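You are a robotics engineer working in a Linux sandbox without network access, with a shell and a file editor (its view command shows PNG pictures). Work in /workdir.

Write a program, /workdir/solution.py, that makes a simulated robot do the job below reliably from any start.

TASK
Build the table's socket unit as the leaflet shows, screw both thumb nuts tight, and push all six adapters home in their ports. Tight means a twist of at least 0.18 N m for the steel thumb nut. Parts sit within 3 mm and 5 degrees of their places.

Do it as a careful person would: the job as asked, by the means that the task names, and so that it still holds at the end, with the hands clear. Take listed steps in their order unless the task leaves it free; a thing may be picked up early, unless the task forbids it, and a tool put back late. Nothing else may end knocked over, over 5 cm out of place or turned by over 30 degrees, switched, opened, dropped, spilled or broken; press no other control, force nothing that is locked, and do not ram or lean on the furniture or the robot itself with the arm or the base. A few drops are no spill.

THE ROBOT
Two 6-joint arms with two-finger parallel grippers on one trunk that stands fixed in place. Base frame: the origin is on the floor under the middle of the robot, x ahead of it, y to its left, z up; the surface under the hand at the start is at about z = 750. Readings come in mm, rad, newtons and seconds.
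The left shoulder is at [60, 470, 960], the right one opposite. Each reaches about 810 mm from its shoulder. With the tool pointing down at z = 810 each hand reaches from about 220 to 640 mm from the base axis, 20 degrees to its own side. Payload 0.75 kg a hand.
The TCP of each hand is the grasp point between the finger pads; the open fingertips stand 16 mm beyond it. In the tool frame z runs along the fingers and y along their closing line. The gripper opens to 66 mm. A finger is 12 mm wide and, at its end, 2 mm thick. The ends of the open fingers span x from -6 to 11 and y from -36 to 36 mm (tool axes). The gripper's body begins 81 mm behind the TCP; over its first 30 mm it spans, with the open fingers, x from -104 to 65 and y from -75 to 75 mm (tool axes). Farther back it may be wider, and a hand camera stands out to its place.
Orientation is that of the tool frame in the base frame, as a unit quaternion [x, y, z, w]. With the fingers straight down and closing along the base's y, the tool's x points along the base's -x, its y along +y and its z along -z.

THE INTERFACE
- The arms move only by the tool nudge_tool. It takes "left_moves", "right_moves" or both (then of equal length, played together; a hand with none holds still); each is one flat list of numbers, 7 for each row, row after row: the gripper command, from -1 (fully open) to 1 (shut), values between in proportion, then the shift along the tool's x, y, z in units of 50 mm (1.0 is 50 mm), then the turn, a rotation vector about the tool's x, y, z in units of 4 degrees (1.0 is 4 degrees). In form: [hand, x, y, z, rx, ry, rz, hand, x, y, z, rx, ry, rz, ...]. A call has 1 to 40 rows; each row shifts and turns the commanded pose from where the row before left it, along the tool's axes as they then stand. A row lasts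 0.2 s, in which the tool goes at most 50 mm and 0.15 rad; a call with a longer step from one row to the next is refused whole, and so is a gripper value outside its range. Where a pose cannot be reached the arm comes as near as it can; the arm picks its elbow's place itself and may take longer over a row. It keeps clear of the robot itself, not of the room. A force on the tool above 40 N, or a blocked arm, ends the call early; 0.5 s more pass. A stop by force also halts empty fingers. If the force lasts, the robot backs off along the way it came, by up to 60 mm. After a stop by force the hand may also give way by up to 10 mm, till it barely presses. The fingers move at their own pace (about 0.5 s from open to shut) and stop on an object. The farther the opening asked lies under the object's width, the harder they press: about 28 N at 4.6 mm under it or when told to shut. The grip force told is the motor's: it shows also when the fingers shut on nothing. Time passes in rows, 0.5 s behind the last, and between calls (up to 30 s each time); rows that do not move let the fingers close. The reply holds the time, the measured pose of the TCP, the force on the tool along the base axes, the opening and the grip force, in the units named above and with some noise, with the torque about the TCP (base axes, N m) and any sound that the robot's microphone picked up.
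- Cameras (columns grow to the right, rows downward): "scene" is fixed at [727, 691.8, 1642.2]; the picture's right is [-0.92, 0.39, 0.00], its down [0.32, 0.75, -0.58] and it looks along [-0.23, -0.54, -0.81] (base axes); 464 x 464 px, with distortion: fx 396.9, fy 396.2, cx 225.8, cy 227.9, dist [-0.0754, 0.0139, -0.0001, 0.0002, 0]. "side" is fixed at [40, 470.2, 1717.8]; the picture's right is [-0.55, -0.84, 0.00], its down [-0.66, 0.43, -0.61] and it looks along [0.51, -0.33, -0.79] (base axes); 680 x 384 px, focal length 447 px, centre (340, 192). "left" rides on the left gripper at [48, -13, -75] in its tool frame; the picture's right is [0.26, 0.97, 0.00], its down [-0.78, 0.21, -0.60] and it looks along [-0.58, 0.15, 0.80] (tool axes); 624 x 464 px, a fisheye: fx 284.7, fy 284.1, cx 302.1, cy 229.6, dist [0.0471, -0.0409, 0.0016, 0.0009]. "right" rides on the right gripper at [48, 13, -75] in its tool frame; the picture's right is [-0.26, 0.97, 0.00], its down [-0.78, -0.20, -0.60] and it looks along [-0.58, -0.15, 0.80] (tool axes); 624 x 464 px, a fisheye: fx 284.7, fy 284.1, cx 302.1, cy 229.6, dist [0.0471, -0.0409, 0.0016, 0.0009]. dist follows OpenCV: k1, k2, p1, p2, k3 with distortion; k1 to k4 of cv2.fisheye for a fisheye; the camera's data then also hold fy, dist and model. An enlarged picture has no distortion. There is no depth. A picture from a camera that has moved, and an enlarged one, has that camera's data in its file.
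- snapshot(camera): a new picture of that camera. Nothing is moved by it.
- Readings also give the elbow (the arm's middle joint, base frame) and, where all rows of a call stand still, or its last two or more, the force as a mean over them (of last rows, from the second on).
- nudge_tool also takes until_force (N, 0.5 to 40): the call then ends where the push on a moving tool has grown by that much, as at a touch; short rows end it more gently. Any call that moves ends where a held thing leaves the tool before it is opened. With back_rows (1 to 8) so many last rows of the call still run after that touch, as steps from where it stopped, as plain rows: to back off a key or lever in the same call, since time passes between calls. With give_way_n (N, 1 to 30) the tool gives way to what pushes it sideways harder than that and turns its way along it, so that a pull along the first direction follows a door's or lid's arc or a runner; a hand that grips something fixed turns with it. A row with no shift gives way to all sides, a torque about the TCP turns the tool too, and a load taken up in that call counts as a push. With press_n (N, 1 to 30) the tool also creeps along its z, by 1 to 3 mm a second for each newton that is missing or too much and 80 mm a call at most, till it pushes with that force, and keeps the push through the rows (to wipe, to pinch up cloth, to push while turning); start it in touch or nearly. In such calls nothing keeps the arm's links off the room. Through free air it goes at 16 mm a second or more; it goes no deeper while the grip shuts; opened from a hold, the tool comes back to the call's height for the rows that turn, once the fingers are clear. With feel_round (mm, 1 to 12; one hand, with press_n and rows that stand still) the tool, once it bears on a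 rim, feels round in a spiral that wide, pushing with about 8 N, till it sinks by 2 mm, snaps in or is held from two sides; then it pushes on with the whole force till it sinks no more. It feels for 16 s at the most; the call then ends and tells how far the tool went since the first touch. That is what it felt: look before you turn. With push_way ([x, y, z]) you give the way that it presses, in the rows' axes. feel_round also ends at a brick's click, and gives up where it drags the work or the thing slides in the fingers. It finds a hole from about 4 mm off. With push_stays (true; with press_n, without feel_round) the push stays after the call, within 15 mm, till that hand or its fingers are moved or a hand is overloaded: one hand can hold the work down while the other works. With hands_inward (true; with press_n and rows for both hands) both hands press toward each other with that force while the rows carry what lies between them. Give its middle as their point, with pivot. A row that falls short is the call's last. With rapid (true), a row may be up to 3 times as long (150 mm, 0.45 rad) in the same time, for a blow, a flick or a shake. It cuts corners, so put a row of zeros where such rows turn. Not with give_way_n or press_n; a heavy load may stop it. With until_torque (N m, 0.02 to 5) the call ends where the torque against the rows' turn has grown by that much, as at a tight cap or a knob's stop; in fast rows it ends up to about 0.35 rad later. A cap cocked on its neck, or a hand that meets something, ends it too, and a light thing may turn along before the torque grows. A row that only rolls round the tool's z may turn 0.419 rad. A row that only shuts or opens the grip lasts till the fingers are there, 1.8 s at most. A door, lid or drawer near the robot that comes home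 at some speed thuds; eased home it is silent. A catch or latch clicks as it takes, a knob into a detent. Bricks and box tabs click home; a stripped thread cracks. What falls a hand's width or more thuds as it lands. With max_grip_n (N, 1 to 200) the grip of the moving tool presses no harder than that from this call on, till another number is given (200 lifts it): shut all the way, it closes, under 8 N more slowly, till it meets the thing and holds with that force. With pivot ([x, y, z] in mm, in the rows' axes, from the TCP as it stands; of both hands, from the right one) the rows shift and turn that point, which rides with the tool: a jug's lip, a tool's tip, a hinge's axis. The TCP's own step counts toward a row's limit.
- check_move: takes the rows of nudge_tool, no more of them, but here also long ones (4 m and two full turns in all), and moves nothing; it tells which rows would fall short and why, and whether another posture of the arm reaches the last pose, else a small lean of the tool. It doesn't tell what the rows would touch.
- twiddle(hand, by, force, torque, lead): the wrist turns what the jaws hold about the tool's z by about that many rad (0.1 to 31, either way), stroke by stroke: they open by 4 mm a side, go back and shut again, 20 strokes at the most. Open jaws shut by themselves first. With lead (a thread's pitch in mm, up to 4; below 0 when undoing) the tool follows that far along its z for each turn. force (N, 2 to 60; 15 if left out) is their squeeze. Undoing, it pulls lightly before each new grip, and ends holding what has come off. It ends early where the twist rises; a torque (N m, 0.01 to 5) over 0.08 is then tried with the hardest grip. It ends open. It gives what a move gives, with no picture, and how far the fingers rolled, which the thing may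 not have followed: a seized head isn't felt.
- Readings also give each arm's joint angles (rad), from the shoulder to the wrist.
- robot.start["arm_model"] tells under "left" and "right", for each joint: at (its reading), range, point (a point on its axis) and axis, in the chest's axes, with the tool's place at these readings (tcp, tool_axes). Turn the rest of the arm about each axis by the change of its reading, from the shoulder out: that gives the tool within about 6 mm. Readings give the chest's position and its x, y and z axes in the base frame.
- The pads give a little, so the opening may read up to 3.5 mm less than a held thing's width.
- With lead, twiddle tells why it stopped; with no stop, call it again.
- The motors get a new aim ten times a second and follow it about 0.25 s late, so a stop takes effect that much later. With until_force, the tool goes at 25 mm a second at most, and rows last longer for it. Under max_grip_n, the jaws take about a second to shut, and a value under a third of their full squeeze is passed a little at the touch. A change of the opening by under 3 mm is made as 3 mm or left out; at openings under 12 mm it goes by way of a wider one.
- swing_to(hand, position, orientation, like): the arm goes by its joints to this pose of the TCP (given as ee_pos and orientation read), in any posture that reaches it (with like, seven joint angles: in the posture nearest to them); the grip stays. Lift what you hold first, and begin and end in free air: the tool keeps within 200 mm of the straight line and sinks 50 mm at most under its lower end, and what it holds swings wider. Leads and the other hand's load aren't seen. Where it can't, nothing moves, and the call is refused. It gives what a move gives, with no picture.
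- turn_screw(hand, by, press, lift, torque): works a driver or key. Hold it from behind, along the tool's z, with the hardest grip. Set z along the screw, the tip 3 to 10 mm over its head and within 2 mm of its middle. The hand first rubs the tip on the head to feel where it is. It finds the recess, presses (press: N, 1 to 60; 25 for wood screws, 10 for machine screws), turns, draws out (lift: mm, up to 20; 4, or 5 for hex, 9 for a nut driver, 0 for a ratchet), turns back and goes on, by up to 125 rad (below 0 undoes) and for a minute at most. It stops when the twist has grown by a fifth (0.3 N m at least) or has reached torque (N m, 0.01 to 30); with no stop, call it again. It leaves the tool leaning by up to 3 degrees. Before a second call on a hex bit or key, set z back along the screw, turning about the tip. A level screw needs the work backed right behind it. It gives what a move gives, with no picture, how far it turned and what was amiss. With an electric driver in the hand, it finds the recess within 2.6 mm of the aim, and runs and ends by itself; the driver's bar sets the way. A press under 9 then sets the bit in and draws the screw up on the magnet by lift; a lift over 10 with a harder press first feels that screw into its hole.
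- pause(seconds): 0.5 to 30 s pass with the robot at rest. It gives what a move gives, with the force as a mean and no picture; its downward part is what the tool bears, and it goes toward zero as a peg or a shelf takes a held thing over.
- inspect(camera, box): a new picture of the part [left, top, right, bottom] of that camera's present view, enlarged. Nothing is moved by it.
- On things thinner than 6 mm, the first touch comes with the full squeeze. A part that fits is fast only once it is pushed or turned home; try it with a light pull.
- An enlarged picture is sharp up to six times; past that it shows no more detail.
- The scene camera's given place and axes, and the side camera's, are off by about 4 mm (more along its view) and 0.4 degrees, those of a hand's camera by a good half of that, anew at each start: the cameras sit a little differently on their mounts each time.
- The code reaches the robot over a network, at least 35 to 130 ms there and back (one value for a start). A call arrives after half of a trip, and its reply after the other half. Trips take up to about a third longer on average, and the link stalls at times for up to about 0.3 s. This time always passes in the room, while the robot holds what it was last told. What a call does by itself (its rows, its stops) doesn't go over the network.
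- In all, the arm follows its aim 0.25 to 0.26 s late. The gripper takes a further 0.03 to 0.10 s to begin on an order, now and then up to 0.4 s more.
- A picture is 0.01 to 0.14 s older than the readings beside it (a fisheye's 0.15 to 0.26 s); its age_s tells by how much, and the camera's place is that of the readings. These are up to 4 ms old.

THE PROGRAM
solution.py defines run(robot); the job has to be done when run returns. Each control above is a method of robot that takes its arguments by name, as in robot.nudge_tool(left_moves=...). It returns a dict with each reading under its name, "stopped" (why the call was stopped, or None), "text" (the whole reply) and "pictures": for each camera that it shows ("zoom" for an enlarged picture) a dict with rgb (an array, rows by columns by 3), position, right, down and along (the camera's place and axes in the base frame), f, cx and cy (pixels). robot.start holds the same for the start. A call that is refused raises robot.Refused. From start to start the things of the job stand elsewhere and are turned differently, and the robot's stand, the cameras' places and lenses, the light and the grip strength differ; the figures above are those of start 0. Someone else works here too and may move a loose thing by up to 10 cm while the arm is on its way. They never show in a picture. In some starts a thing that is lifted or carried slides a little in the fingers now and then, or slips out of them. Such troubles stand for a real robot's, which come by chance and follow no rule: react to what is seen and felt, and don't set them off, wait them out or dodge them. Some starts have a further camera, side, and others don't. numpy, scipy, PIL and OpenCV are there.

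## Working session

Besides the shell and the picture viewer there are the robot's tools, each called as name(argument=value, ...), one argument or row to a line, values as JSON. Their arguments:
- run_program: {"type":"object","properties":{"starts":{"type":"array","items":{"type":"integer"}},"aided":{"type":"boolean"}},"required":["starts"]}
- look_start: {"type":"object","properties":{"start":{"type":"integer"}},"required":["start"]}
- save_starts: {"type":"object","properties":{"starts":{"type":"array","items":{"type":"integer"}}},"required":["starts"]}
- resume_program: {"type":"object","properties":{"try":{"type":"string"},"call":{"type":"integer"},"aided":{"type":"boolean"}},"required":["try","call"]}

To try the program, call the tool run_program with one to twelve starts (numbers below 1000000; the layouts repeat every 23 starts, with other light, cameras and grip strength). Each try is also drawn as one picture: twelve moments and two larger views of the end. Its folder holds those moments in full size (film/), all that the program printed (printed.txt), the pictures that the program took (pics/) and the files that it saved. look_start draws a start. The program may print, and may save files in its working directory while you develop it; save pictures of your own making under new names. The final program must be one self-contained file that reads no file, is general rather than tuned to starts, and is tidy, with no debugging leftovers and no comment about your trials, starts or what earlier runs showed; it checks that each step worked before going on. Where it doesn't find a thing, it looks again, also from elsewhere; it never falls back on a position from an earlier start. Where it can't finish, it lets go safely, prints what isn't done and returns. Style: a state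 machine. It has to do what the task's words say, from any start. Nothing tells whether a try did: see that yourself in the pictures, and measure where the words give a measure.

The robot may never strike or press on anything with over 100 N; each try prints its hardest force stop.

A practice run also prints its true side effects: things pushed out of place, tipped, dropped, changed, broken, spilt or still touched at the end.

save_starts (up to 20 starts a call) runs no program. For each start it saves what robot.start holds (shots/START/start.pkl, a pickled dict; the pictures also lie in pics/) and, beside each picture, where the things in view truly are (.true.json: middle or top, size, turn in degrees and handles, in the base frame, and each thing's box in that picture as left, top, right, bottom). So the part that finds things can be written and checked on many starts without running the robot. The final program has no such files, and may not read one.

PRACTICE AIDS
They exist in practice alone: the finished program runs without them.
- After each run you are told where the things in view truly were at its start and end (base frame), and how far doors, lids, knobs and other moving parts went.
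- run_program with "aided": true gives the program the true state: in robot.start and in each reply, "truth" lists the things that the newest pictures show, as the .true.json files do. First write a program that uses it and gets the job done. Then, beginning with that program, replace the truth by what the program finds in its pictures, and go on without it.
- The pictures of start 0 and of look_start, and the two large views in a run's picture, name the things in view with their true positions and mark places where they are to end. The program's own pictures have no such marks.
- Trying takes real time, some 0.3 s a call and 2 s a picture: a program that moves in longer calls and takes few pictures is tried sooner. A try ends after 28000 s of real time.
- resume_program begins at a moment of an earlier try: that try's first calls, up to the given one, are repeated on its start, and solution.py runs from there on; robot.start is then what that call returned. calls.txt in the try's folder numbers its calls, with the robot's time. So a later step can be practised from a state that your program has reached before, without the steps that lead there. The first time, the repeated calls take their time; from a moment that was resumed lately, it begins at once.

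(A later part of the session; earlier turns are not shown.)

```bash
cd /workdir && cat src/30_vision.py src/35_search.py
```

```text
# ---------------------------------------------------------------- pictures and edge fitting

class Picture:
    """One picture with its lens. Colours are scaled so that the table top is about (1, 1, 1)."""

    def __init__(self, data, table_colour=None):
        self.f, self.fy = data["f"], data.get("fy", data["f"])
        self.centre = np.array([data["cx"], data["cy"]], float)
        self.lens, self.dist = data.get("model"), data.get("dist")
        axes = np.c_[data["right"], data["down"], data["along"]]
        self.told_pose = frame(Rotation.from_matrix(axes).as_matrix(), data["position"])
        self.pose = self.told_pose
        self.doubt = spread(self.pose, 0.4, 5.0)
        self.blockers = []
        rgb = np.asarray(data["rgb"], np.float32)
        self.table_colour = self._grey(rgb) if table_colour is None else table_colour
        self.rgb = cv2.GaussianBlur(rgb, (0, 0), 0.6) / self.table_colour
        self.size = np.array(rgb.shape[1::-1])

    @staticmethod
    def _grey(rgb):
        pixels = rgb[::4, ::4].reshape(-1, 3)
        top = pixels.max(1)
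        pixels = pixels[(top - pixels.min(1) < 0.22 * top) & (top > 0.55 * np.percentile(top, 97))]
        return np.median(pixels, axis=0).astype(np.float32) if len(pixels) > 50 else np.float32([140] * 3)

    def project(self, points):
        """Pixels of points given in the camera's axes."""
        xy, z = points[..., :2], points[..., 2:]
        if self.lens == "fisheye":
            radius = np.linalg.norm(xy, axis=-1, keepdims=True) + 1e-9
            angle = np.arctan2(radius, z)
            flat = xy / radius * angle * np.polyval([*self.dist[::-1], 1], angle ** 2)
        else:
            flat = xy / np.maximum(z, 1e-3)
            if self.lens:
                flat = flat * np.polyval([*self.dist[1::-1], 1], np.minimum((flat ** 2).sum(-1, keepdims=True), 1))
        return self.centre + flat * (self.f, self.fy)

    def pixels(self, points):
        return self.project(apply(inverse(self.pose), points))

    def rays(self, pixels):
        """Directions of pixels, in the room's axes."""
        flat = (np.asarray(pixels, float) - self.centre) / (self.f, self.fy)
        bent = np.linalg.norm(flat, axis=-1, keepdims=True) + 1e-9
        true = bent
        if self.lens:
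            terms = [*(self.dist[::-1] if self.lens == "fisheye" else self.dist[1::-1]), 1]
            for _ in range(8):
                true = bent / np.polyval(terms, true ** 2)
        angle = true if self.lens == "fisheye" else np.arctan(true)
        return np.concatenate([flat / bent * np.sin(angle), np.cos(angle)], -1) @ self.pose[:3, :3].T

    def on_level(self, pixels, z):
        """Where pixels meet the level z."""
        rays, eye = self.rays(pixels), self.pose[:3, 3]
        return eye + rays * (z - eye[2]) / np.minimum(rays[..., 2:], -0.02)

    def inside(self, pixels, margin=3):
        ok = ((pixels > margin) & (pixels < self.size - 1 - margin)).all(-1)
        if self.lens == "fisheye":
            ok &= np.linalg.norm(pixels - self.centre, axis=-1) < 1.07 * self.f
        return ok

    def shows(self, points, solids=()):
        """Which points of the room lie in the picture with nothing known before them."""
        local = apply(inverse(self.pose), points)
        return ((local[:, 2] > 5) & self.inside(self.project(local))
                & ~hidden(np.zeros(3), local, self.blockers) & ~hidden(self.pose[:3, 3], points, solids))

    def colours(self, pixels):
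        grid = np.asarray(pixels, np.float32)
        flat = grid.reshape(-1, grid.shape[-2], 2)
        return cv2.remap(self.rgb, flat, None, cv2.INTER_LINEAR,
                         borderMode=cv2.BORDER_REPLICATE).reshape(*grid.shape[:-1], 3)


def hue_and_depth(rgb):
    """Hue in degrees, and how deep the colour is (0 for grey)."""
    shape = rgb.shape[:-1]
    hsv = cv2.cvtColor(np.ascontiguousarray(rgb, np.float32).reshape(1, -1, 3), cv2.COLOR_RGB2HSV)[0]
    return hsv[:, 0].reshape(shape), (hsv[:, 1] * hsv[:, 2] / (hsv[:, 2] + 0.08)).reshape(shape)


def likeness(hue, depth, colour):
    """From 0 to 1: how well a hue and depth fit one of the parts' colours."""
    width = 14 if colour in ("red", "orange", "yellow") else 32
    off = np.abs((hue - HUES[colour] + 180) % 360 - 180)
    return np.clip((width - off) / (0.35 * width), 0, 1) * np.clip((depth - 0.14) / 0.14, 0, 1)


def edge_candidates(picture, pixels, normals, tints, creases, window, count=4):
    """Steps in colour along each normal: their offsets in pixels, and their strengths from 0 to 1."""
    step = 0.5 if window < 6 else 1.0
    reach = np.arange(-window - 3, window + 3.01, step)
    line = pixels[:, None] + reach[None, :, None] * normals[:, None]
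    side = normals[:, None, ::-1] * (1.3, -1.3)
    profile = (picture.colours(line - side) + picture.colours(line) + picture.colours(line + side)) / 3
    near, far = round(1 / step), round(2 / step)
    size = profile.shape[1] - 2 * far
    middle, before, after = (profile[:, k:k + size] for k in (far, 0, 2 * far))
    change = np.linalg.norm(profile[:, far + near:far + near + size] - profile[:, far - near:far - near + size], axis=2)
    contrast = change / (0.035 + 0.06 * middle.mean(2))
    strength = contrast ** 2 / (1 + contrast ** 2)
    hue, depth = hue_and_depth(profile)
    for index in np.unique(tints):
        rows, tint = tints == index, TINTS[index]
        if tint in HUES:
            like = likeness(hue[rows], depth[rows], tint)
            inner, outer = like[:, :size], like[:, 2 * far:]
            strength[rows] *= 0.02 + inner * np.where(creases[rows, None], 0.7 * outer, 1 - 0.65 * outer)
        elif tint != "any":
            rises = after[rows].sum(2) > before[rows].sum(2)
            strength[rows] *= np.where(creases[rows, None] | (rises == (tint == "dark")), 1, 0.1)
    left, mid, right = change[:, :-2], change[:, 1:-1], change[:, 2:]
    strength = np.where((mid > left) & (mid >= right), strength[:, 1:-1], 0)
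    offsets = reach[far + 1:-far - 1] + 0.5 * step * (left - right) / np.minimum(left - 2 * mid + right, -1e-6)
    best = np.argsort(-strength, axis=1)[:, :count]
    return np.take_along_axis(offsets, best, 1), np.take_along_axis(strength, best, 1)


Fit = namedtuple("Fit", "pose doubt support count evidence")
Fit.__doc__ = """A fitted pose and its covariance, the share of the edges in view that were found,
their number, and the information that the picture alone gives."""
EDGE_NOISE = 1.5


def fit_shape(picture, shape, pose, doubt, solids=(), tries=40, widest=45.0):
    """Moves a shape from a guessed pose in the room till its edges lie on the picture's.

    doubt is the covariance of the guess against the camera; solids may hide parts of the shape."""
    to_camera = inverse(picture.pose)
    first = local = to_camera @ pose
    columns = np.linalg.cholesky(carried(to_camera, doubt) + np.diag([1e-12] * 3 + [1e-8] * 3))
    blockers = picture.blockers + [planes_in(to_camera, planes) for planes in solids]
    random = np.random.default_rng(0)
    z, window = np.zeros(6), None
    for stage in range(6):
        eye = inverse(local)[:3, 3]
        points, along, out, tints, creases = shape.seen_from(eye)
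        spots = apply(local, points)
        pixels = picture.project(spots)
        keep = (spots[:, 2] > 5) & picture.inside(pixels)
        keep[keep] = ~hidden(eye, points[keep], shape.solids)
        keep[keep] = ~hidden(np.zeros(3), spots[keep], blockers)
        if keep.sum() < 8:
            return Fit(pose, doubt, 0.0, 0, np.zeros((6, 6)))
        spots, pixels, tints, creases = spots[keep], pixels[keep], tints[keep], creases[keep]
        slope = np.stack([picture.project(spots + 0.01 * axis) - pixels for axis in (X, Y, Z)], -1) / 0.01
        way, outward = (np.einsum("nij,nj->ni", slope, v[keep] @ local[:3, :3].T) for v in (along, out))
        normals = unit(way[:, ::-1] * (1, -1))
        normals *= np.where((normals * outward).sum(1) < 0, -1, 1)[:, None]
        pull = np.einsum("ni,nij->nj", normals, slope)
        plain = np.c_[np.cross(spots, pull), pull]
        rows = plain @ columns
        if window is None:
            window = float(np.clip(2.2 * np.percentile(np.linalg.norm(rows, axis=1), 70), 3.0, widest))
        offsets, strengths = edge_candidates(picture, pixels, normals, tints, creases, window)
        starts = np.zeros((1, 6))
        if window > 5 and stage < 2:
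            scale = 1.0 if stage == 0 else window / (2.2 * np.percentile(np.linalg.norm(rows, axis=1), 70))
            starts = np.r_[starts, random.normal(size=(tries, 6)) * min(scale, 1.0)]
        step, weights = settle_edges(rows, offsets, strengths, z, starts, window)
        z = z + step
        local = small_move(columns @ z) @ first
        if window <= 3.0 and stage > 0 and np.abs(rows @ step).max() < 1.0:
            break
        window = max(3.0, window / 2.5)
    information = (rows.T * weights) @ rows / EDGE_NOISE ** 2
    left = columns @ np.linalg.inv(information + np.eye(6)) @ columns.T
    back = adjoint(to_camera)
    evidence = back.T @ ((plain.T * weights) @ plain) @ back / EDGE_NOISE ** 2
    return Fit(picture.pose @ local, carried(picture.pose, left), float(weights.mean()), len(weights), evidence)


def settle_edges(rows, offsets, strengths, z, starts, window):
    """From several starts, the step that lays most edge points on candidates, and each point's weight."""
    steps = starts.copy()
    products = (rows[:, :, None] * rows[:, None, :]).reshape(len(rows), 36)
    blur = max(window / 3.5, 0.8)
    last = max(window / 12, 0.8)
    while True:
        for _ in range(4):
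            miss = offsets[None] - (steps @ rows.T)[:, :, None]
            near = strengths[None] * np.exp(-0.5 * np.minimum((miss / blur) ** 2, 30))
            total = near.sum(2)
            weights = total / (total + 0.15)
            mean_miss = (near * miss).sum(2) / (total + 1e-9)
            noise = max(EDGE_NOISE, 1.5 * blur) ** 2
            normal = (weights @ products).reshape(-1, 6, 6) / noise + np.eye(6)
            pull = (weights * mean_miss) @ rows / noise - (z + steps)
            steps = steps + np.linalg.solve(normal, pull[:, :, None])[:, :, 0]
        scores = np.log1p(np.minimum(total, 1) / 0.3).sum(1) - 1.0 * ((z + steps) ** 2).sum(1)
        order = np.argsort(-scores)
        if blur <= last:
            return steps[order[0]], np.minimum(weights[order[0]] * 1.15, 1)
        steps = steps[order[:max(3, len(order) // 3)]]
        blur = max(blur / 1.8, last)


def colour_blobs(picture, colour, least=6):
    """Patches of one of the parts' colours: (middle pixel, area, pixels) for each."""
    if not hasattr(picture, "hues"):
        picture.hues = hue_and_depth(picture.rgb)
    mask = (likeness(*picture.hues, colour) > 0.6).astype(np.uint8)
    count, labels, stats, middles = cv2.connectedComponentsWithStats(mask, connectivity=4)
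    blobs = []
    for k in range(1, count):
        left, top, width, height, area = stats[k]
        if area >= least:
            rows, cols = np.nonzero(labels[top:top + height, left:left + width] == k)
            blobs.append((middles[k], area, np.c_[cols + left, rows + top]))
    return blobs


def label_rows(picture, table_z):
    """Guesses of the housing's pose from rows of coloured patches that are spaced like its labels."""
    patches = {}
    for colour in HUES:
        spots = [picture.on_level(middle, table_z + LABEL_Z) for middle, _, _ in colour_blobs(picture, colour)]
        patches[colour] = np.array([s[:2] for s in spots if 250 < s[0] < 850 and abs(s[1]) < 500]).reshape(-1, 2)
    guesses = []
    for one, two in itertools.combinations(sorted(HUES, key=BAYS.get), 2):
        for a, b in itertools.product(patches[one], patches[two]):
            way = (b - a) / (BAYS[two] - BAYS[one])
            if not 0.75 < norm(way) < 1.3:
                continue
            misses = [np.linalg.norm(spots - (a + way * (BAYS[colour] - BAYS[one])), axis=1).min(initial=99)
                      for colour, spots in patches.items()]
            score = sum(max(0.0, 1 - miss / 9) for miss in misses)
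            if score > 2.3:
                origin = (a + b) / 2 - unit(way) * (BAYS[one] + BAYS[two]) / 2
                pose = shift(*origin, table_z) @ turn(Z, heading(way)) @ shift(y=-LABEL_Y)
                guesses.append((score, pose))
    kept = []
    for _, pose in sorted(guesses, key=lambda guess: -guess[0]):
        if all(norm(pose[:2, 3] - other[:2, 3]) > 15 for other in kept):
            kept.append(pose)
    return kept[:3]
# ---------------------------------------------------------------- searching a picture for a shape

UNSEEN = 0.3


class Overhead:
    """A square of one level of the room, as a picture shows it, redrawn from straight above."""

    def __init__(self, picture, centre, half, step, solids=()):
        self.picture, self.centre, self.step = picture, np.asarray(centre, float), step
        self.half = int(np.ceil(half / step))
        xs = np.arange(-self.half, self.half + 1) * step
        self.points = self.centre + np.stack(np.broadcast_arrays(xs[None], xs[:, None], 0.0), -1)
        blur = 0.4 * step * picture.f / norm(self.centre - picture.pose[:3, 3])
        source = cv2.GaussianBlur(picture.rgb, (0, 0), blur) if blur > 0.7 else picture.rgb
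        self.rgb = cv2.remap(source, picture.pixels(self.points).astype(np.float32), None, cv2.INTER_LINEAR,
                             borderMode=cv2.BORDER_REPLICATE)
        coarse = self.points[::3, ::3]
        seen = picture.shows(coarse.reshape(-1, 3), solids).reshape(coarse.shape[:2])
        self.seen = np.kron(seen, np.ones((3, 3), bool))[:len(xs), :len(xs)]
        self._edges, self._responses = None, {}

    def cells(self, points):
        """Columns and rows at which points of the room appear."""
        eye = self.picture.pose[:3, 3]
        flat = eye + (points - eye) * (self.centre[2] - eye[2]) / (points[..., 2:] - eye[2])
        return (flat - self.centre)[..., :2] / self.step + self.half

    @staticmethod
    def _beside(image, way):
        carry = np.float32([[1, 0, -way[0]], [0, 1, -way[1]]])
        return cv2.warpAffine(image, carry, image.shape[1::-1], borderMode=cv2.BORDER_REPLICATE)

    def edges(self):
        """For each of the ways, how much each cell looks like an edge across it."""
        if self._edges is None:
            dx, dy = (cv2.Sobel(self.rgb, cv2.CV_32F, *order, ksize=3) / 4 for order in ((1, 0), (0, 1)))
            xx, xy, yy = (dx * dx).sum(2), (dx * dy).sum(2), (dy * dy).sum(2)
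            contrast = (xx + yy) / (0.035 + 0.06 * self.rgb.mean(2)) ** 2
            across = [(c * c * xx + 2 * c * s * xy + s * s * yy) / (xx + yy + 1e-9) for c, s in WAYS[:8]]
            self._edges = [(contrast / (1 + contrast) * share ** 4).astype(np.float32) for share in across]
        return self._edges * 2

    def response(self, tint, crease):
        """Like edges, for the edges of a thing of this tint."""
        if (tint, crease) not in self._responses:
            like = likeness(*hue_and_depth(self.rgb), tint) if tint in HUES else self.rgb.mean(2)
            maps = []
            for way, edge in zip(WAYS, self.edges()):
                inner, outer = self._beside(like, -1.5 * way), self._beside(like, 1.5 * way)
                if tint in HUES:
                    edge = edge * inner * (0.7 * outer if crease else 1 - 0.65 * outer)
                elif tint != "any" and not crease:
                    edge = edge * np.where((outer > inner) == (tint == "dark"), 1, 0.1)
                edge = edge.astype(np.float32)
                edge = np.maximum(edge, 0.8 * cv2.dilate(edge, np.ones((3, 3), np.uint8)))
                maps.append(np.where(self.seen, edge, np.float32(UNSEEN)))
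            self._responses[tint, crease] = np.array(maps)
        return self._responses[tint, crease]

    def search(self, shape, poses, reach, most=5):
        """Slides a shape from each of the poses by up to reach; returns the best scores, each with its pose."""
        eye, span = self.picture.pose[:3, 3], int(reach / self.step)
        found = []
        for pose in poses:
            own_eye = apply(inverse(pose), eye)
            rows = shape.seen_from(own_eye)
            every = max(1, len(rows[0]) // 130)
            points, along, out, tints, creases = (row[::every] for row in rows)
            spots = apply(pose, points)
            cells = self.cells(spots)
            way, outward = (self.cells(spots + 0.1 * v @ pose[:3, :3].T) - cells for v in (along, out))
            normals = way[:, ::-1] * (1, -1)
            normals *= np.where((normals * outward).sum(1) < 0, -1, 1)[:, None]
            ways = (normals @ WAYS.T).argmax(1)
            cols, lines = np.round(cells).astype(int).T - span
            keep = (np.minimum(cols, lines) >= 0) & (np.maximum(cols, lines) <= 2 * (self.half - span))
            keep &= ~hidden(own_eye, points, shape.solids)
            if keep.sum() < 12:
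                continue
            scores = np.zeros((2 * span + 1,) * 2, np.float32)
            for tint, crease in set(zip(tints[keep], creases[keep])):
                these = keep & (tints == tint) & (creases == crease)
                windows = sliding_window_view(self.response(TINTS[tint], crease), scores.shape, (1, 2))
                scores += windows[ways[these], lines[these], cols[these]].sum(0)
            line, col = np.unravel_index(scores.argmax(), scores.shape)
            scale = (spots[:, 2].mean() - eye[2]) / (self.centre[2] - eye[2])
            step = np.array([col - span, line - span, 0]) * self.step * scale
            found.append((float(scores.max() / keep.sum()), moved(pose, step)))
        best = []
        for score, pose in sorted(found, key=lambda entry: -entry[0]):
            if len(best) < most and all(norm(rotvec(inverse(pose) @ other)) > rad(13)
                                        or norm(pose[:3, 3] - other[:3, 3]) > 6 * self.step for _, other in best):
                best.append((score, pose))
        return best
```

```bash
cd /workdir && cat src/40_arm.py
```

```text
# ---------------------------------------------------------------- the arms

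TABLE_Z = 750.0
UPPER_ARM, UPPER_BEND, FOREARM, HAND = np.hypot(60, 300), np.arctan2(60, 300), 300.0, 199.7
JOINT_LOW = np.array([-1.7, -1.2, 0.50, -2.2, 0.28, -2.9])
JOINT_HIGH = np.array([2.2, 1.17, 2.60, 2.2, 2.10, 2.9])
SAG = np.array([0, -41e-6, -25e-6, 0, 0, 0])
FRICTION = np.array([1.0, 12.0, 4.5, 2.5, 3.5, 4.5]) / 1000
FULL_OPENING = 66.0


def hand_pointing(yaw, tilt=0.0):
    """The tool with its -x toward yaw, and its fingers tilted that way from straight down."""
    return turn(Z, yaw) @ turn(Y, -tilt) @ frame(np.diag([-1.0, 1.0, -1.0]))


class Arm:
    """One arm: its geometry, its readings, the errors learnt so far, and what it was last told."""

    def __init__(self, name, start):
        self.name = name
        self.side = 1 if name == "left" else -1
        self.shoulder = np.array([60.0, 470.0 * self.side, 960.0])
        self.signs = np.array([-self.side, 1, 1, -self.side, 1, -self.side])
        self.offsets, self.mount_error = np.zeros(6), np.zeros(6)
        self.slack = np.array([-FRICTION, FRICTION])
        self.read(start)
        self.camera = Picture(start["pictures"][name])
        self.told_mount = inverse(self.told) @ self.camera.told_pose
        self.aim, self.aim_joints, self.ways = self.told, self.readings, np.ones(6, int)
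        self.aim_known = False
        self.grip = -1.0
        self.load = None

    def read(self, reply):
        name = self.name
        self.readings = np.delete(np.array(reply[name + "_joint angles"], float), 2)
        self.told = frame(Rotation.from_quat(reply[name + "_orientation"]).as_matrix(), reply[name + "_ee_pos"])
        self.opening, self.squeeze = reply[name + "_width"], reply[name + "_grasp_force"]
        self.force = np.array(reply.get(name + "_mean force", reply[name + "_wrist_force"]))
        self.torque = np.array(reply[name + "_wrist_torque"])

    def chain(self, joints):
        """The tool's pose, a point on each joint's axis, and the axes."""
        angles = joints * self.signs
        waist = rot(Z * angles[0])
        upper = waist @ rot(Y * angles[1])
        fore = upper @ rot(Y * angles[2])
        rolled = fore @ rot(Z * angles[3])
        hand = rolled @ rot(Y * angles[4])
        elbow = self.shoulder + upper @ (60, 0, 300)
        wrist = elbow + FOREARM * fore[:, 2]
        tool = frame(hand @ rot(Z * angles[5]), wrist + HAND * hand[:, 2])
        axes = np.array([Z, waist[:, 1], waist[:, 1], fore[:, 2], rolled[:, 1], hand[:, 2]]) * self.signs[:, None]
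        return tool, np.array([self.shoulder, self.shoulder, elbow, wrist, wrist, wrist]), axes

    def pose_at(self, joints):
        return self.chain(joints)[0]

    def twists(self, joints):
        """How the hand moves with each joint, as columns in the room's axes."""
        _, points, axes = self.chain(joints)
        return np.r_[axes.T, np.cross(points, axes).T]

    def joints_for(self, poses):
        """The joint angles for one tool pose or a stack of them; not a number out of reach."""
        wrist = poses[..., :3, 3] - HAND * poses[..., :3, 2] - self.shoulder
        waist, out = np.arctan2(wrist[..., 1], wrist[..., 0]), np.hypot(wrist[..., 0], wrist[..., 1])
        cosine = ((wrist ** 2).sum(-1) - UPPER_ARM ** 2 - FOREARM ** 2) / (2 * UPPER_ARM * FOREARM)
        bend = np.arccos(np.where(np.abs(cosine) <= 1, cosine, np.nan))
        upper = np.arctan2(out, wrist[..., 2]) - np.arctan2(FOREARM * np.sin(bend), UPPER_ARM + FOREARM * cosine)
        c, s, cw, sw = np.cos(upper + bend), np.sin(upper + bend), np.cos(waist), np.sin(waist)
        fore = np.array([[c * cw, c * sw, -s], [-sw, cw, 0 * s], [s * cw, s * sw, c]])
        m = np.einsum("ij...,...jk->ik...", fore, poses[..., :3, :3])
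        angles = [waist, upper - UPPER_BEND, bend + UPPER_BEND, np.arctan2(m[1, 2], m[0, 2]),
                  np.arccos(np.clip(m[2, 2], -1, 1)), np.arctan2(m[2, 1], -m[2, 0])]
        return np.stack(angles, -1) * self.signs

    def room_left(self, poses):
        """How far, in radians, the joints stay inside their working ranges; below 0 out of them."""
        readings = self.joints_for(poses) - self.offsets
        return np.nan_to_num(np.minimum(readings - JOINT_LOW, JOINT_HIGH - readings), nan=-1.0).min(-1)

    def correction(self, readings):
        """Takes poses as the robot tells them to where they truly are."""
        return self.pose_at(readings + self.offsets) @ inverse(self.pose_at(readings))

    @property
    def joints(self):
        return self.readings + self.offsets

    @property
    def tool(self):
        return self.correction(self.readings) @ self.told

    @property
    def mount(self):
        return self.told_mount @ small_move(self.mount_error)

    def sag(self, joints):
        tool, points, axes = self.chain(joints)
        return SAG * (np.cross(apply(tool, (0, 0, -100)) - points, -Z) * axes).sum(1)

    def lead(self, joints, ways):
        """How far the motors' aim has to lie from the angles at which the joints are to come to rest."""
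        return self.sag(joints) + self.slack[ways, np.arange(6)] - self.offsets

    def learn_slack(self, which, gain):
        rest = self.aim_joints - self.readings - self.sag(self.joints)
        for k in np.nonzero(which)[0]:
            self.slack[self.ways[k], k] += gain * np.clip(rest[k] - self.slack[self.ways[k], k], -0.02, 0.02)


class Calibration:
    """Learns the joints' offsets, the cameras' seats and the housing's place from sightings of the housing."""

    PRIOR = np.r_[rad([1.2, 1.2, 1.2, 2.5, 2.5, 2.5]), rad([0.3] * 3), 1.5, 1.5, 3.0]
    UNEXPLAINED = 0.12, 0.4

    def __init__(self, arms):
        self.arms = arms
        self.sightings = []
        self.housing = self.first_housing = None
        self.housing_prior = np.r_[rad([0.02, 0.02, 6.0]), 40.0, 40.0, 0.2]
        self.covariance = np.diag(np.r_[self.PRIOR, self.PRIOR, self.housing_prior] ** 2)

    def _camera(self, arm, readings, told_camera):
        """A hand camera's pose, and how it depends on the unknowns."""
        pose = arm.correction(readings) @ told_camera @ small_move(arm.mount_error)
        slope = np.zeros((6, 30))
        first = 12 * self.arms.index(arm)
        slope[:, first:first + 12] = np.c_[arm.twists(readings + arm.offsets), adjoint(pose)]
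        return pose, slope

    def _against_housing(self, slope):
        return slope - np.c_[np.zeros((6, 24)), adjoint(self.housing)]

    def place(self, picture):
        """Sets where a hand camera's picture was taken from, and how sure that is."""
        picture.pose, slope = self._camera(picture.arm, picture.readings, picture.told_pose)
        rest = spread(picture.pose, *self.UNEXPLAINED)
        picture.doubt = slope @ self.covariance @ slope.T + rest
        if self.housing is not None:
            slope = self._against_housing(slope)
            picture.housing_doubt = slope @ self.covariance @ slope.T + rest

    def gain(self, arm, joints):
        """How much a sighting from these joint angles would tell."""
        readings = joints - arm.offsets
        camera, slope = self._camera(arm, readings, arm.pose_at(readings) @ arm.told_mount)
        slope, noise = self._against_housing(slope), spread(camera, *self.UNEXPLAINED)
        return np.linalg.slogdet(np.eye(6) + slope @ self.covariance @ slope.T @ np.linalg.inv(noise))[1] / 2

    def guess_housing(self, pose):
        self.housing = self.first_housing = pose

    def add(self, picture, fit):
        outward = adjoint(picture.pose)
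        information = outward.T @ fit.evidence @ outward + 1e-6 * np.eye(6)
        noise = np.linalg.inv(information) + spread(np.eye(4), *self.UNEXPLAINED)
        self.sightings.append((picture.arm, picture.readings, picture.told_pose,
                               inverse(picture.pose) @ fit.pose, np.linalg.inv(noise)))
        for _ in range(3):
            self._improve()
        self.place(picture)

    def _improve(self):
        weights = np.r_[self.PRIOR, self.PRIOR, self.housing_prior] ** -2.0
        state = np.concatenate([np.r_[arm.offsets, arm.mount_error] for arm in self.arms]
                               + [twist_of(inverse(self.first_housing) @ self.housing)])
        normal, pull = np.diag(weights), -weights * state
        for index, (arm, readings, told_camera, seen, information) in enumerate(self.sightings):
            camera, slope = self._camera(arm, readings, told_camera)
            slope = adjoint(inverse(camera)) @ self._against_housing(slope)
            miss = twist_of(inverse(camera) @ self.housing @ inverse(seen))
            newest = index == len(self.sightings) - 1
            trust = 1.0 if newest and index < 8 else 1 / (1 + miss @ information @ miss / 40)
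            normal += trust * slope.T @ information @ slope
            pull += trust * slope.T @ information @ miss
        self.covariance = np.linalg.inv(normal)
        step = self.covariance @ pull
        for arm, part in zip(self.arms, (step[:12], step[12:24])):
            arm.offsets, arm.mount_error = arm.offsets + part[:6], arm.mount_error + part[6:]
        self.housing = self.housing @ small_move(step[24:])


class Blocked(Exception):
    """A move was stopped or couldn't be made."""


def eased(count):
    """Parts of a way, one for each row, that begin and end gently."""
    speeds = np.minimum(np.minimum(np.arange(1, count + 1), np.arange(count, 0, -1)) / 2.5, 1.0)
    return np.cumsum(speeds) / speeds.sum()


def row_count(mm, radians, speed, spin):
    need = max(mm / speed, radians / spin)
    return int(np.ceil(need + 1.7)) if need > 1.2 else 1 + int(need > 0.4) + int(need > 0.8)


class Rig:
    """Moves the arms and takes the pictures. Poses are true ones, as far as the calibration knows."""

    def __init__(self, robot):
        self.robot = robot
        self.reply = robot.start
        self.left, self.right = self.arms = [Arm(name, robot.start) for name in ("left", "right")]
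        self.calibration = Calibration(self.arms)

    def call(self, control, **arguments):
        try:
            self.reply = getattr(self.robot, control)(**arguments)
        except self.robot.Refused as refusal:
            raise Blocked(f"{control} was refused: {refusal}") from refusal
        for arm in self.arms:
            if arm.name + "_ee_pos" in self.reply:
                arm.read(self.reply)
        return self.reply

    def picture(self, arm, points=None, widest=200):
        """A picture from a hand's camera; if points are given, enlarged round them."""
        if points is None:
            data = self.call("snapshot", camera=arm.name)["pictures"][arm.name]
        else:
            pixels = arm.camera.project(apply(inverse(arm.tool @ arm.mount), points))
            low, high = pixels.min(0), pixels.max(0)
            half = np.clip((high - low).max() / 2 + 14, 54, widest)
            middle = np.clip((low + high) / 2, half, arm.camera.size - half)
            box = [int(v) for v in (*middle - half, *middle + half)]
            data = self.call("inspect", camera=arm.name, box=box)["pictures"]["zoom"]
        picture = Picture(data)
        picture.arm, picture.readings = arm, arm.readings
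        picture.blockers = [planes_in(inverse(arm.mount), planes) for planes in finger_solids(arm.opening)]
        self.calibration.place(picture)
        return picture

    def sync(self, arm, joints=None):
        """Gives the arm an absolute aim, so that rows start from a known one."""
        joints = arm.joints if joints is None else joints
        aim_joints = joints - arm.offsets + arm.sag(joints)
        aim = arm.pose_at(aim_joints)
        self.call("swing_to", hand=arm.name, position=aim[:3, 3].tolist(),
                  orientation=Rotation.from_matrix(aim[:3, :3]).as_quat().tolist(),
                  like=np.insert(aim_joints, 2, 0).tolist())
        arm.aim, arm.aim_joints, arm.aim_known = aim, aim_joints, not self.reply["stopped"]

    def lose_aim(self, arm):
        """After a call that has set the aim by itself."""
        arm.aim_joints = arm.readings + arm.sag(arm.joints)
        arm.aim, arm.aim_known = arm.pose_at(arm.aim_joints), False

    @staticmethod
    def rows_through(arm, aims):
        """Rows that lead the arm's aim through these joint angles."""
        rows = []
        for joints in aims:
            pose = arm.pose_at(joints)
            step = inverse(arm.aim) @ pose
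            count = int(max(norm(step[:3, 3]) / 49, norm(rotvec(step)) / 0.147)) + 1
            for k in range(count):
                part = inverse(between(np.eye(4), step, k / count)) @ between(np.eye(4), step, (k + 1) / count)
                rows.append([arm.grip, *part[:3, 3] / 50, *rotvec(part) / rad(4)])
            arm.aim, arm.aim_joints = pose, joints
        return rows

    @staticmethod
    def aims_for(arm, path):
        """The motors' aims along a path of joint angles, with a lead against weight and friction."""
        aims, last = [], arm.joints
        for joints in path:
            turned = np.abs(joints - last) > 0.0015
            arm.ways = np.where(turned, joints > last, arm.ways).astype(int)
            last = np.where(turned, joints, last)
            aims.append(joints + arm.lead(joints, arm.ways))
        return aims

    def play(self, rows, rest=0, **options):
        """Plays rows, given for each arm that moves. Returns why they were stopped, if they were."""
        length = max(len(own) for own in rows.values()) + rest
        rows = {arm: own + [[arm.grip] + [0.0] * 6] * (length - len(own)) for arm, own in rows.items()}
        for first in range(0, length, 40):
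            moves = {arm.name + "_moves": np.ravel(own[first:first + 40]).tolist() for arm, own in rows.items()}
            if self.call("nudge_tool", **moves, **options)["stopped"]:
                for arm in rows:
                    self.lose_aim(arm)
                break
        return self.reply["stopped"]

    def follow(self, paths, rest=0, free=True, **options):
        """Takes each arm along its path of joint angles; free tells that it ends in touch with nothing."""
        before = {arm: arm.joints for arm in paths}
        rows = {arm: self.rows_through(arm, self.aims_for(arm, path)) for arm, path in paths.items()}
        stopped = self.play(rows, rest, **options)
        if stopped and free:
            raise Blocked(stopped)
        for arm in paths:
            if free and arm.aim_known:
                arm.learn_slack(np.abs(arm.joints - before[arm]) > 0.02, 0.3)
        return stopped

    @staticmethod
    def line(arm, start, goal, speed=30.0, spin=0.1):
        """The joint angles along a straight way of the tool."""
        step = inverse(start) @ goal
        parts = eased(row_count(norm(step[:3, 3]), norm(rotvec(step)), speed, spin))
        path = arm.joints_for(np.array([between(start, goal, part) for part in parts]))
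        if np.isnan(path).any() or np.abs(np.diff(np.r_[[arm.joints_for(start)], path], axis=0)).max() > 1.0:
            raise Blocked("a straight way is out of reach")
        return list(path)

    @staticmethod
    def sweep(arm, start, goal):
        """The joint angles along an even turn of all joints."""
        poses = [arm.pose_at(start + (goal - start) * part) for part in np.linspace(0, 1, 7)]
        steps = [inverse(a) @ b for a, b in zip(poses, poses[1:])]
        mm, radians = max(norm(step[:3, 3]) for step in steps), max(norm(rotvec(step)) for step in steps)
        return [start + (goal - start) * part for part in eased(row_count(6 * mm, 6 * radians, 46, 0.138))]

    def glide(self, arm, goal, speed=30.0, rest=0, free=True, **options):
        return self.follow({arm: self.line(arm, arm.tool, goal, speed)}, rest, free, **options)

    def settle(self, arm, goal, point=(0, 0, 0), mm=(0.5, 0.5, 1.5), degrees=0.6, tries=5):
        """Brings a point that rides with the tool to its place in the goal, moving as few joints as will do."""
        scale = np.r_[rad(degrees) * np.ones(3), mm]
        for _ in range(tries):
            tool = arm.tool
            spot = apply(tool, point)
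            miss = np.r_[rotvec(goal @ inverse(tool)), apply(goal, point) - spot] / scale
            if max(np.abs(miss[:3]).max(), norm(miss[3:5]), abs(miss[5])) <= 1:
                return True
            slope = adjoint(shift(*-spot)) @ arm.twists(arm.joints) / scale[:, None]
            options = []
            for which in itertools.product((True, False), repeat=5):
                which = np.array([True, *which])
                change = np.zeros(6)
                change[which] = np.linalg.lstsq(slope[:, which], miss, rcond=None)[0]
                scatter = (np.linalg.norm(slope, axis=0) * (0.0008, 0.0012, 0.0025, 0.004, 0.004, 0.005))[which]
                options.append((norm(miss - slope @ change) ** 2 + (scatter ** 2).sum(), change))
            change = min(options, key=lambda option: option[0])[1]
            turning = np.abs(change) > 0.0006
            arm.ways = np.where(turning, change > 0, arm.ways).astype(int)
            joints = arm.joints + change
            aim = np.where(turning, joints + arm.lead(joints, arm.ways), arm.aim_joints)
            if self.play({arm: self.rows_through(arm, [aim])}):
                raise Blocked(self.reply["stopped"])
            arm.learn_slack(turning, 0.8)
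        return False

    def set_opening(self, arm, opening, **options):
        """An opening of 0 grips."""
        arm.grip = float(np.clip(1 - 2 * opening / FULL_OPENING, -1, 1))
        self.play({arm: []}, 1, **options)
```

```bash
cd /workdir && cat src/50_room.py src/55_things.py src/60_plan.py src/70_bench.py
```

```text
# ---------------------------------------------------------------- keeping clear of things

def grid(low, high, step):
    axes = [np.linspace(a, b, int(np.ceil((b - a) / step)) + 1) for a, b in zip(low, high)]
    return np.array(list(itertools.product(*axes)))


def balls_filling(low, high, radius):
    """Rows (x, y, z, radius) of balls that line a box from inside."""
    low, high = np.add(low, 0.8 * radius), np.subtract(high, 0.8 * radius)
    points = grid(low, np.maximum(low, high), 1.3 * radius)
    points = points[(np.isclose(points, low) | np.isclose(points, np.maximum(low, high))).any(1)]
    return np.c_[points, np.full(len(points), radius)]


def finger_balls():
    """One finger, its y counted outward from half the opening."""
    levels = [16, -39, -50, -60, -81]
    outline = np.array([(-5.5, 6.5, 0, 2.5), (-20, 19, 3, 20), (-24, 28, 5.5, 23), (-25, 29, 6, 23), (-19, 19, 7, 23)])
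    balls = []
    for z in (15, 12, 9, 6, 2, -2, -7, -12, -18, -25, -33, -42, -52, -63, -74):
        x0, x1, y0, y1 = (np.interp(-z, -np.array(levels), column) for column in outline.T)
        radius = (y1 - y0) / 2
        for x in np.linspace(x0 + radius, x1 - radius, int(np.ceil((x1 - x0) / max(1.5 * radius, 3.5)))):
            balls.append((x, (y0 + y1) / 2, z, radius))
    return np.array(balls)


FINGER_BALLS = finger_balls()
BODY_BALLS = np.concatenate([
    balls_filling((-28, -75, -105), (28, 75, -81), 10), balls_filling((43, -26, -98), (66, 26, -69), 8),
    balls_filling((-116, -32, -138), (-62, 32, -83), 12), balls_filling((-70, -30, -150), (50, 30, -95), 20),
    balls_filling((-45, -50, -235), (45, 50, -105), 28)])


def hand_balls(opening):
    finger = FINGER_BALLS + (0, opening / 2, 0, 0)
    return np.concatenate([finger, finger * (1, -1, 1, 1), BODY_BALLS])


def box_balls(pose, low, high, radius=3.0):
    balls = balls_filling(low, high, min(radius, 0.5 * np.subtract(high, low).min()))
    return np.c_[apply(pose, balls[:, :3]), balls[:, 3]]


class Obstacles:
    """Boxes, each given as (pose, low corner, high corner), and the table top."""

    def __init__(self, boxes, table=True):
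        self.table = table
        self.halves = [np.subtract(high, low) / 2 for _, low, high in boxes]
        self.inward = [inverse(pose @ shift(*np.add(low, high) / 2)) for pose, low, high in boxes]

    def gaps(self, poses, balls, enough=30.0):
        """For each pose, the least gap between the balls that ride with it and any obstacle, up to enough."""
        poses = np.reshape(poses, (-1, 4, 4))
        points = balls[:, :3] @ poses[:, :3, :3].transpose(0, 2, 1) + poses[:, None, :3, 3]
        radii = np.broadcast_to(balls[:, 3], points.shape[:2])
        lowest = points[..., 2] - radii
        gaps = np.minimum(lowest.min(1) - TABLE_Z, enough) if self.table else np.full(len(poses), enough)
        owner = np.broadcast_to(np.arange(len(poses))[:, None], radii.shape).ravel()
        points, radii, lowest = points.reshape(-1, 3), radii.ravel(), lowest.ravel()
        for inward, half in zip(self.inward, self.halves):
            top = inverse(inward)[2, 3] + np.abs(inward[:3, 2]) @ half
            near = np.nonzero(lowest < top + enough)[0]
            beyond = np.abs(apply(inward, points[near])) - half
            close = beyond.max(1) < enough + radii[near]
            beyond, near = beyond[close], near[close]
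            distance = np.linalg.norm(np.maximum(beyond, 0), axis=1) + np.minimum(beyond.max(1), 0)
            np.minimum.at(gaps, owner[near], distance - radii[near])
        return gaps


def route(arm, start, goal, obstacles, balls, margin=14.0):
    """Joint angles to pass through from start to goal, keeping the balls clear of the obstacles."""
    end_gaps = obstacles.gaps([arm.pose_at(start), arm.pose_at(goal)], balls)

    def clear(a, b):
        count = int(np.abs(b - a) @ (30, 30, 25, 10, 12, 8)) + 3
        poses = np.array([arm.pose_at(a + (b - a) * part) for part in np.linspace(0, 1, count)])
        need = np.full(count, margin)
        for end, gap in zip((start, goal), end_gaps):
            away = np.linalg.norm(poses[:, :3, 3] - arm.pose_at(end)[:3, 3], axis=1)
            need = np.minimum(need, gap - 1 + 0.1 * away)
        return (obstacles.gaps(poses, balls) >= need).all()

    def raised(joints, amount):
        return np.maximum(joints - amount * np.array([0, 1.0, -0.35, 0, -0.5, 0]), JOINT_LOW)

    def drawn_in(joints):
        return np.r_[joints[0], 0.0, 1.55, 0.0, 1.45, joints[5]]

    ways = [[]]
    for amount in (0.1, 0.2, 0.35):
        ways += [[raised((start + goal) / 2, amount)], [raised(start, amount), raised(goal, amount)]]
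    for amount in (0.1, 0.25):
        ways.append([raised(start, amount), drawn_in(start), drawn_in(goal), raised(goal, amount)])
    for way in ways:
        stops = [start, *way, goal]
        if all(clear(a, b) for a, b in zip(stops, stops[1:])):
            return stops
    raise Blocked("no clear way was found")


VIEW_TURNS = np.array([hand_pointing(rad(yaw), rad(tilt)) @ turn(X, rad(lean))
                       for yaw in range(0, 360, 15) for tilt in range(-55, 46, 10) for lean in (-20, 0, 20)])


def viewpoints(arm, target, distance, upward=0.15):
    """Tool poses within reach from which the camera has the target a little above its middle."""
    cameras = VIEW_TURNS @ arm.mount
    ways = unit(cameras[:, :3, 2] - upward * cameras[:, :3, 1])
    cameras[:, :3, 3] = target - distance * ways
    poses = cameras @ inverse(arm.mount)
    keep = arm.room_left(poses) > 0.05
    return poses[keep], ways[keep]


def effort(start, joints):
    """About how many seconds it takes to go from the joint angles start to others."""
    return np.linalg.norm((joints - start) * (2.6, 2.4, 1.9, 1.4, 1.4, 1.4), axis=-1)


def first_clear(poses, costs, obstacles, balls, margin):
    """The cheapest of the poses that keeps the margin, or None."""
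    order = np.argsort(costs)
    order = order[np.isfinite(costs[order])]
    for first in range(0, len(order), 12):
        batch = order[first:first + 12]
        good = batch[obstacles.gaps(poses[batch], balls, margin + 1) >= margin]
        if len(good):
            return poses[good[0]]
    return None
# ---------------------------------------------------------------- the parts, and ways to hold them

PAD = 10.0
HALF_TURN = turn(Z, np.pi)
Grasp = namedtuple("Grasp", "pose width cost")
Grasp.__doc__ = "The tool's pose in a part's axes, the width between the fingers, and how poor a hold it is."


def pinch(point, yaw, tilt):
    """The tool with its pads on a point of a part."""
    return shift(*point) @ hand_pointing(rad(yaw), rad(tilt)) @ shift(z=-PAD)


def module_grasps(colour):
    return [Grasp(pinch((0, 0, 24.5), yaw, tilt), MODULE_DEPTH if yaw % 180 == 0 else MODULE_WIDTH[colour],
                  (min(abs(tilt), 65) / 45) ** 2)
            for yaw, tilt in itertools.product((0, 90, 180, 270), range(-180, 180, 5))]


def plug_grasps(colour):
    width, depth, height, _ = PLUGS[colour]
    grasps = []
    for yaw, tilt, part in itertools.product((0, 90, 180, 270), range(-130, 131, 5), (0.5, 0.72)):
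        thin = yaw % 180 == 0
        if abs(tilt) <= 65 or not thin:
            grasps.append(Grasp(pinch((0, 0, part * height), yaw, tilt), depth if thin else width,
                                (min(abs(tilt), 65) / 55) ** 2 + 0.3 * (part > 0.6) + 0.2 * (not thin)))
    return grasps


def nut_grasps():
    return [Grasp(pinch((0, 0, 10), yaw, tilt), 2 * NUT_RADIUS, (min(abs(tilt), 60) / 40) ** 2)
            for yaw, tilt in itertools.product(range(0, 360, 15), range(-50, 51, 10))]


class Part:
    """One thing to be built in. Its pose is None till it is found."""

    def __init__(self, kind, colour, shape, grasps):
        self.kind, self.colour, self.shape, self.grasps = kind, colour, shape, grasps
        self.name = f"{colour} {kind}"
        self.boxes = list(shape.boxes)
        if kind == "plug":
            width, depth, _, tip = PLUGS[colour]
            self.boxes.append((np.array([-0.35 * width, -0.25 * depth, -tip]), np.array([0.35 * width, 0.25 * depth, 0])))
        self.corners = np.concatenate([box_corners(low, high) for low, high in self.boxes])
        self.middle = (shape.boxes[0][0] + shape.boxes[-1][1]) / 2
        self.radius = np.linalg.norm(self.corners - self.middle, axis=1).max()
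        self.balls = np.concatenate([box_balls(np.eye(4), low, high, 7.0 if kind == "hood" else 4.0)
                                     for low, high in self.boxes])
        self.pose = None
        self.done = False

    def placed_boxes(self):
        return [(self.pose, low, high) for low, high in self.boxes]

    def solids(self):
        return [planes_in(self.pose, planes) for planes in self.shape.solids]


def all_parts():
    """The parts in the leaflet's order."""
    return ([Part("module", colour, module_shape(colour), module_grasps(colour)) for colour in BAYS]
            + [Part("hood", "grey", hood_shape(), [])]
            + [Part("nut", place, nut_shape(), nut_grasps()) for place in ("first", "second")]
            + [Part("plug", colour, plug_shape(colour), plug_grasps(colour)) for colour in PLUGS])
# ---------------------------------------------------------------- planning how a part gets to its place

HOVER, LIFT = 50.0, 45.0
Step = namedtuple("Step", "arm grasp goal last")
Step.__doc__ = "One carry: the arm, its grasp, the part's pose afterwards, and whether that is its final place."


def ways_in_and_out(tools):
    """For each tool pose: itself, backed off along the fingers, and lifted."""
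    backed = [tools @ shift(z=-distance) for distance in (0, 12, 28, HOVER)]
    lifted = [shift(z=height) @ tools for height in (15, LIFT)]
    return np.stack(backed + lifted, 1)


def finger_room(obstacles, tool, width, plays):
    """The best play for each finger beside a part, and the gap that the hand then has on its way."""
    poses = ways_in_and_out(tool[None])[0]
    lifted = obstacles.gaps(poses[4:], hand_balls(width), 12).min()
    best = (-np.inf, plays[0])
    for play in plays:
        if play > best[0]:
            gap = obstacles.gaps(poses[:4], hand_balls(min(width + 2 * play, FULL_OPENING)), 12).min()
            best = max(best, (min(gap, play, lifted), play))
    return best[1], best[0]


class Stance:
    """What each grasp costs an arm on a part in one pose. Gaps are worked out when they are asked for."""

    def __init__(self, arm, grasps, pose, obstacles, plays=(11.0, 7.0, 4.0)):
        self.arm, self.grasps, self.pose, self.obstacles, self.plays = arm, grasps, pose, obstacles, plays
        self.tools = pose @ np.array([grasp.pose for grasp in grasps])
        room = arm.room_left(ways_in_and_out(self.tools)).min(1)
        slope = np.degrees(np.arccos(np.clip(-self.tools[:, 2, 2], -1, 1)))
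        self.costs = np.where((room > 0) & (slope < 66), 1.5 * np.exp(-room / 0.1) + (slope / 60) ** 4, np.inf)
        self.checked = ~np.isfinite(self.costs)

    def check(self, index):
        """Adds the cost of a tight gap; tells whether that had been done before."""
        if self.checked[index]:
            return True
        _, gap = finger_room(self.obstacles, self.tools[index], self.grasps[index].width, self.plays)
        self.costs[index] += 6 * np.exp(-gap / 1.5) if gap > 0.6 else np.inf
        self.checked[index] = True
        return False


def plan_carries(part, arms, goals, spots, obstacles, goal_obstacles, most=3):
    """The cheapest chain of carries from where the part lies to one of the goals, by way of the spots."""
    own = np.array([grasp.cost for grasp in part.grasps])
    starts = [Stance(arm, part.grasps, part.pose, obstacles) for arm in arms]
    ends = [[Stance(arm, part.grasps, goal, goal_obstacles, (2.5,)) for arm in arms] for goal in goals]
    stops = [[Stance(arm, part.grasps, spot, obstacles) for arm in arms] for spot in spots]

    def table(places):
        return np.array([[stance.costs for stance in place] for place in places])

    def hops(first, second, weight):
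        costs = (table(first)[:, None] + table(second)[None] + weight * own + 4.0).reshape(len(first), len(second), -1)
        return costs.min(2), costs.argmin(2)

    for count in range(1, most + 1):
        while spots or count == 1:
            layers = [[starts]] + [stops] * (count - 1) + [ends]
            total, trail = np.zeros(1), []
            for k in range(count):
                costs, choices = hops(layers[k], layers[k + 1], 1.0 if k == count - 1 else 0.3)
                sums = total[:, None] + costs
                total = sums.min(0)
                trail.append((sums.argmin(0), choices))
            if not total.min() < 4.0 * count + (6.0 if count < most else 30.0):
                break
            place, steps, sure = int(total.argmin()), [], True
            for k in reversed(range(count)):
                before = trail[k][0][place]
                side, index = divmod(int(trail[k][1][before, place]), len(own))
                source, target = layers[k][before][side], layers[k + 1][place][side]
                sure &= source.check(index) & target.check(index)
                steps.insert(0, Step(arms[side], part.grasps[index], target.pose, k == count - 1))
                place = before
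            if sure:
                return steps
    return None
# ---------------------------------------------------------------- what stands on the table, and moving among it

PARKED = np.array([0.2, -0.3, 1.75, 0.0, 1.5, 0.3])
HOUSING_BOXES = [((-162.4, -44.8, 0), (162.4, 44.8, 3.5)), ((-153.5, -26.2, 0), (153.5, 26.2, RIM))] + [
    ((x - half, -half, 0), (x + half, half, top))
    for x in (-STUD_X, STUD_X) for half, top in ((6.5, COLLAR_TOP), (3.0, STUD_TOP))]
HOUSING_CORNERS = box_corners((-162, -45, 0), (162, 45, RIM))
MODULE_TRAY_BOXES = [((-45, -37, 0), (135, 213, 10))]
PLUG_TRAY_BOXES = [((-45, -35, 0), (135, 135, 24.5)), ((-45, -112, 0), (135, -35, 8))] + [
    ((x - 2.5, -82.5, 0), (x + 2.5, -77.5, 20)) for x in (0, 85)]


class Trouble(Exception):
    """A step didn't work out and has to be thought over."""


class Bench:
    """Knows where things are, and takes the hands and cameras to them."""

    def __init__(self, robot):
        self.rig = Rig(robot)
        self.arms, self.calibration = self.rig.arms, self.rig.calibration
        self.parts = all_parts()
        self.housing_shape = housing_shape()
        self.fixtures = []

    @property
    def housing(self):
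        return self.calibration.housing

    def part(self, colour, kind):
        return next(part for part in self.parts if (part.colour, part.kind) == (colour, kind))

    def lying(self, *skip):
        held = [arm.load for arm in self.arms]
        return [part for part in self.parts if part.pose is not None and part not in skip and part not in held]

    def fixed_boxes(self):
        return self.fixtures + [(self.housing, low, high) for low, high in HOUSING_BOXES]

    def obstacles(self, *skip):
        return Obstacles(self.fixed_boxes() + [box for part in self.lying(*skip) for box in part.placed_boxes()])

    def solids(self, *skip):
        """What can hide a part from a camera."""
        fixed = [planes_in(pose, box_planes(np.add(low, 0.4), np.subtract(high, 0.4)))
                 for pose, low, high in self.fixed_boxes()]
        return fixed + [planes for part in self.lying(*skip) for planes in part.solids()]

    @staticmethod
    def hold(arm):
        """The pose of the held part in the tool's axes."""
        return arm.mount @ arm.load_in_view

    def balls(self, arm):
        balls = hand_balls(arm.opening)
        if arm.load is not None:
            own = arm.load.balls
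            balls = np.r_[balls, np.c_[apply(self.hold(arm), own[:, :3]), own[:, 3]]]
        return balls

    def travel(self, arm, goal, rest=1):
        """Takes a hand to a pose, or to joint angles, once the other hand is out of the way."""
        for other in self.arms:
            if other is not arm and np.abs(other.joints - PARKED).max() > 0.2:
                self.swing(other, PARKED, 0)
        self.swing(arm, arm.joints_for(goal) if goal.shape == (4, 4) else goal, rest)

    def swing(self, arm, joints, rest):
        if np.isnan(joints).any():
            raise Blocked("a pose is out of reach")
        stops = route(arm, arm.joints, joints, self.obstacles(), self.balls(arm))
        if not arm.aim_known:
            self.rig.sync(arm, stops[0] - (0, 0.02, 0, 0, 0, 0))
        self.rig.follow({arm: [q for a, b in zip(stops, stops[1:]) for q in self.rig.sweep(arm, a, b)]}, rest)

    def fit_housing(self, picture, solids=()):
        """Where the housing lies as this picture sees it; the calibration learns from that."""
        solids = [*solids, *(planes for part in self.lying() for planes in part.solids())]
        fit = fit_shape(picture, self.housing_shape, self.housing, picture.housing_doubt, solids)
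        if fit.support < 0.6 or fit.count < 40:
            return None
        seen = inverse(picture.pose) @ fit.pose
        self.calibration.add(picture, fit)
        return picture.pose @ seen

    def fit_part(self, picture, part, poses, reach, degrees=(1.0, 1.0, 4.0), depth=3.0, most=3):
        """The best fit of a part that lies within reach of one of the poses, which share their middle."""
        solids, middle = self.solids(part), apply(poses[0], part.middle)
        view = Overhead(picture, middle, 1.6 * part.radius + reach, part.radius / 36, solids)
        fits = [Fit(poses[0], None, 0.0, 0, None)]
        for _, pose in view.search(part.shape, poses, reach, most):
            middle = apply(pose, part.middle)
            ray = np.r_[0, 0, 0, depth * unit(middle - picture.pose[:3, 3])]
            doubt = spread(shift(*middle), degrees, 0.03 * part.radius) + np.outer(ray, ray)
            fits.append(fit_shape(picture, part.shape, pose, doubt, solids, tries=16))
        return max(fits, key=lambda fit: fit.support)

    def fit_load(self, picture, degrees=(0.7, 3.0, 0.7), mm=(1.5, 0.8, 1.5)):
        """Fits the held part; the doubts are about and along the tool's axes."""
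        arm = picture.arm
        pads = picture.pose @ inverse(arm.mount) @ shift(z=PAD)
        return fit_shape(picture, arm.load.shape, picture.pose @ arm.load_in_view, spread(pads, degrees, mm),
                         self.solids())

    def load_solids(self, picture):
        return [planes_in(picture.pose @ picture.arm.load_in_view, planes) for planes in picture.arm.load.shape.solids]
```

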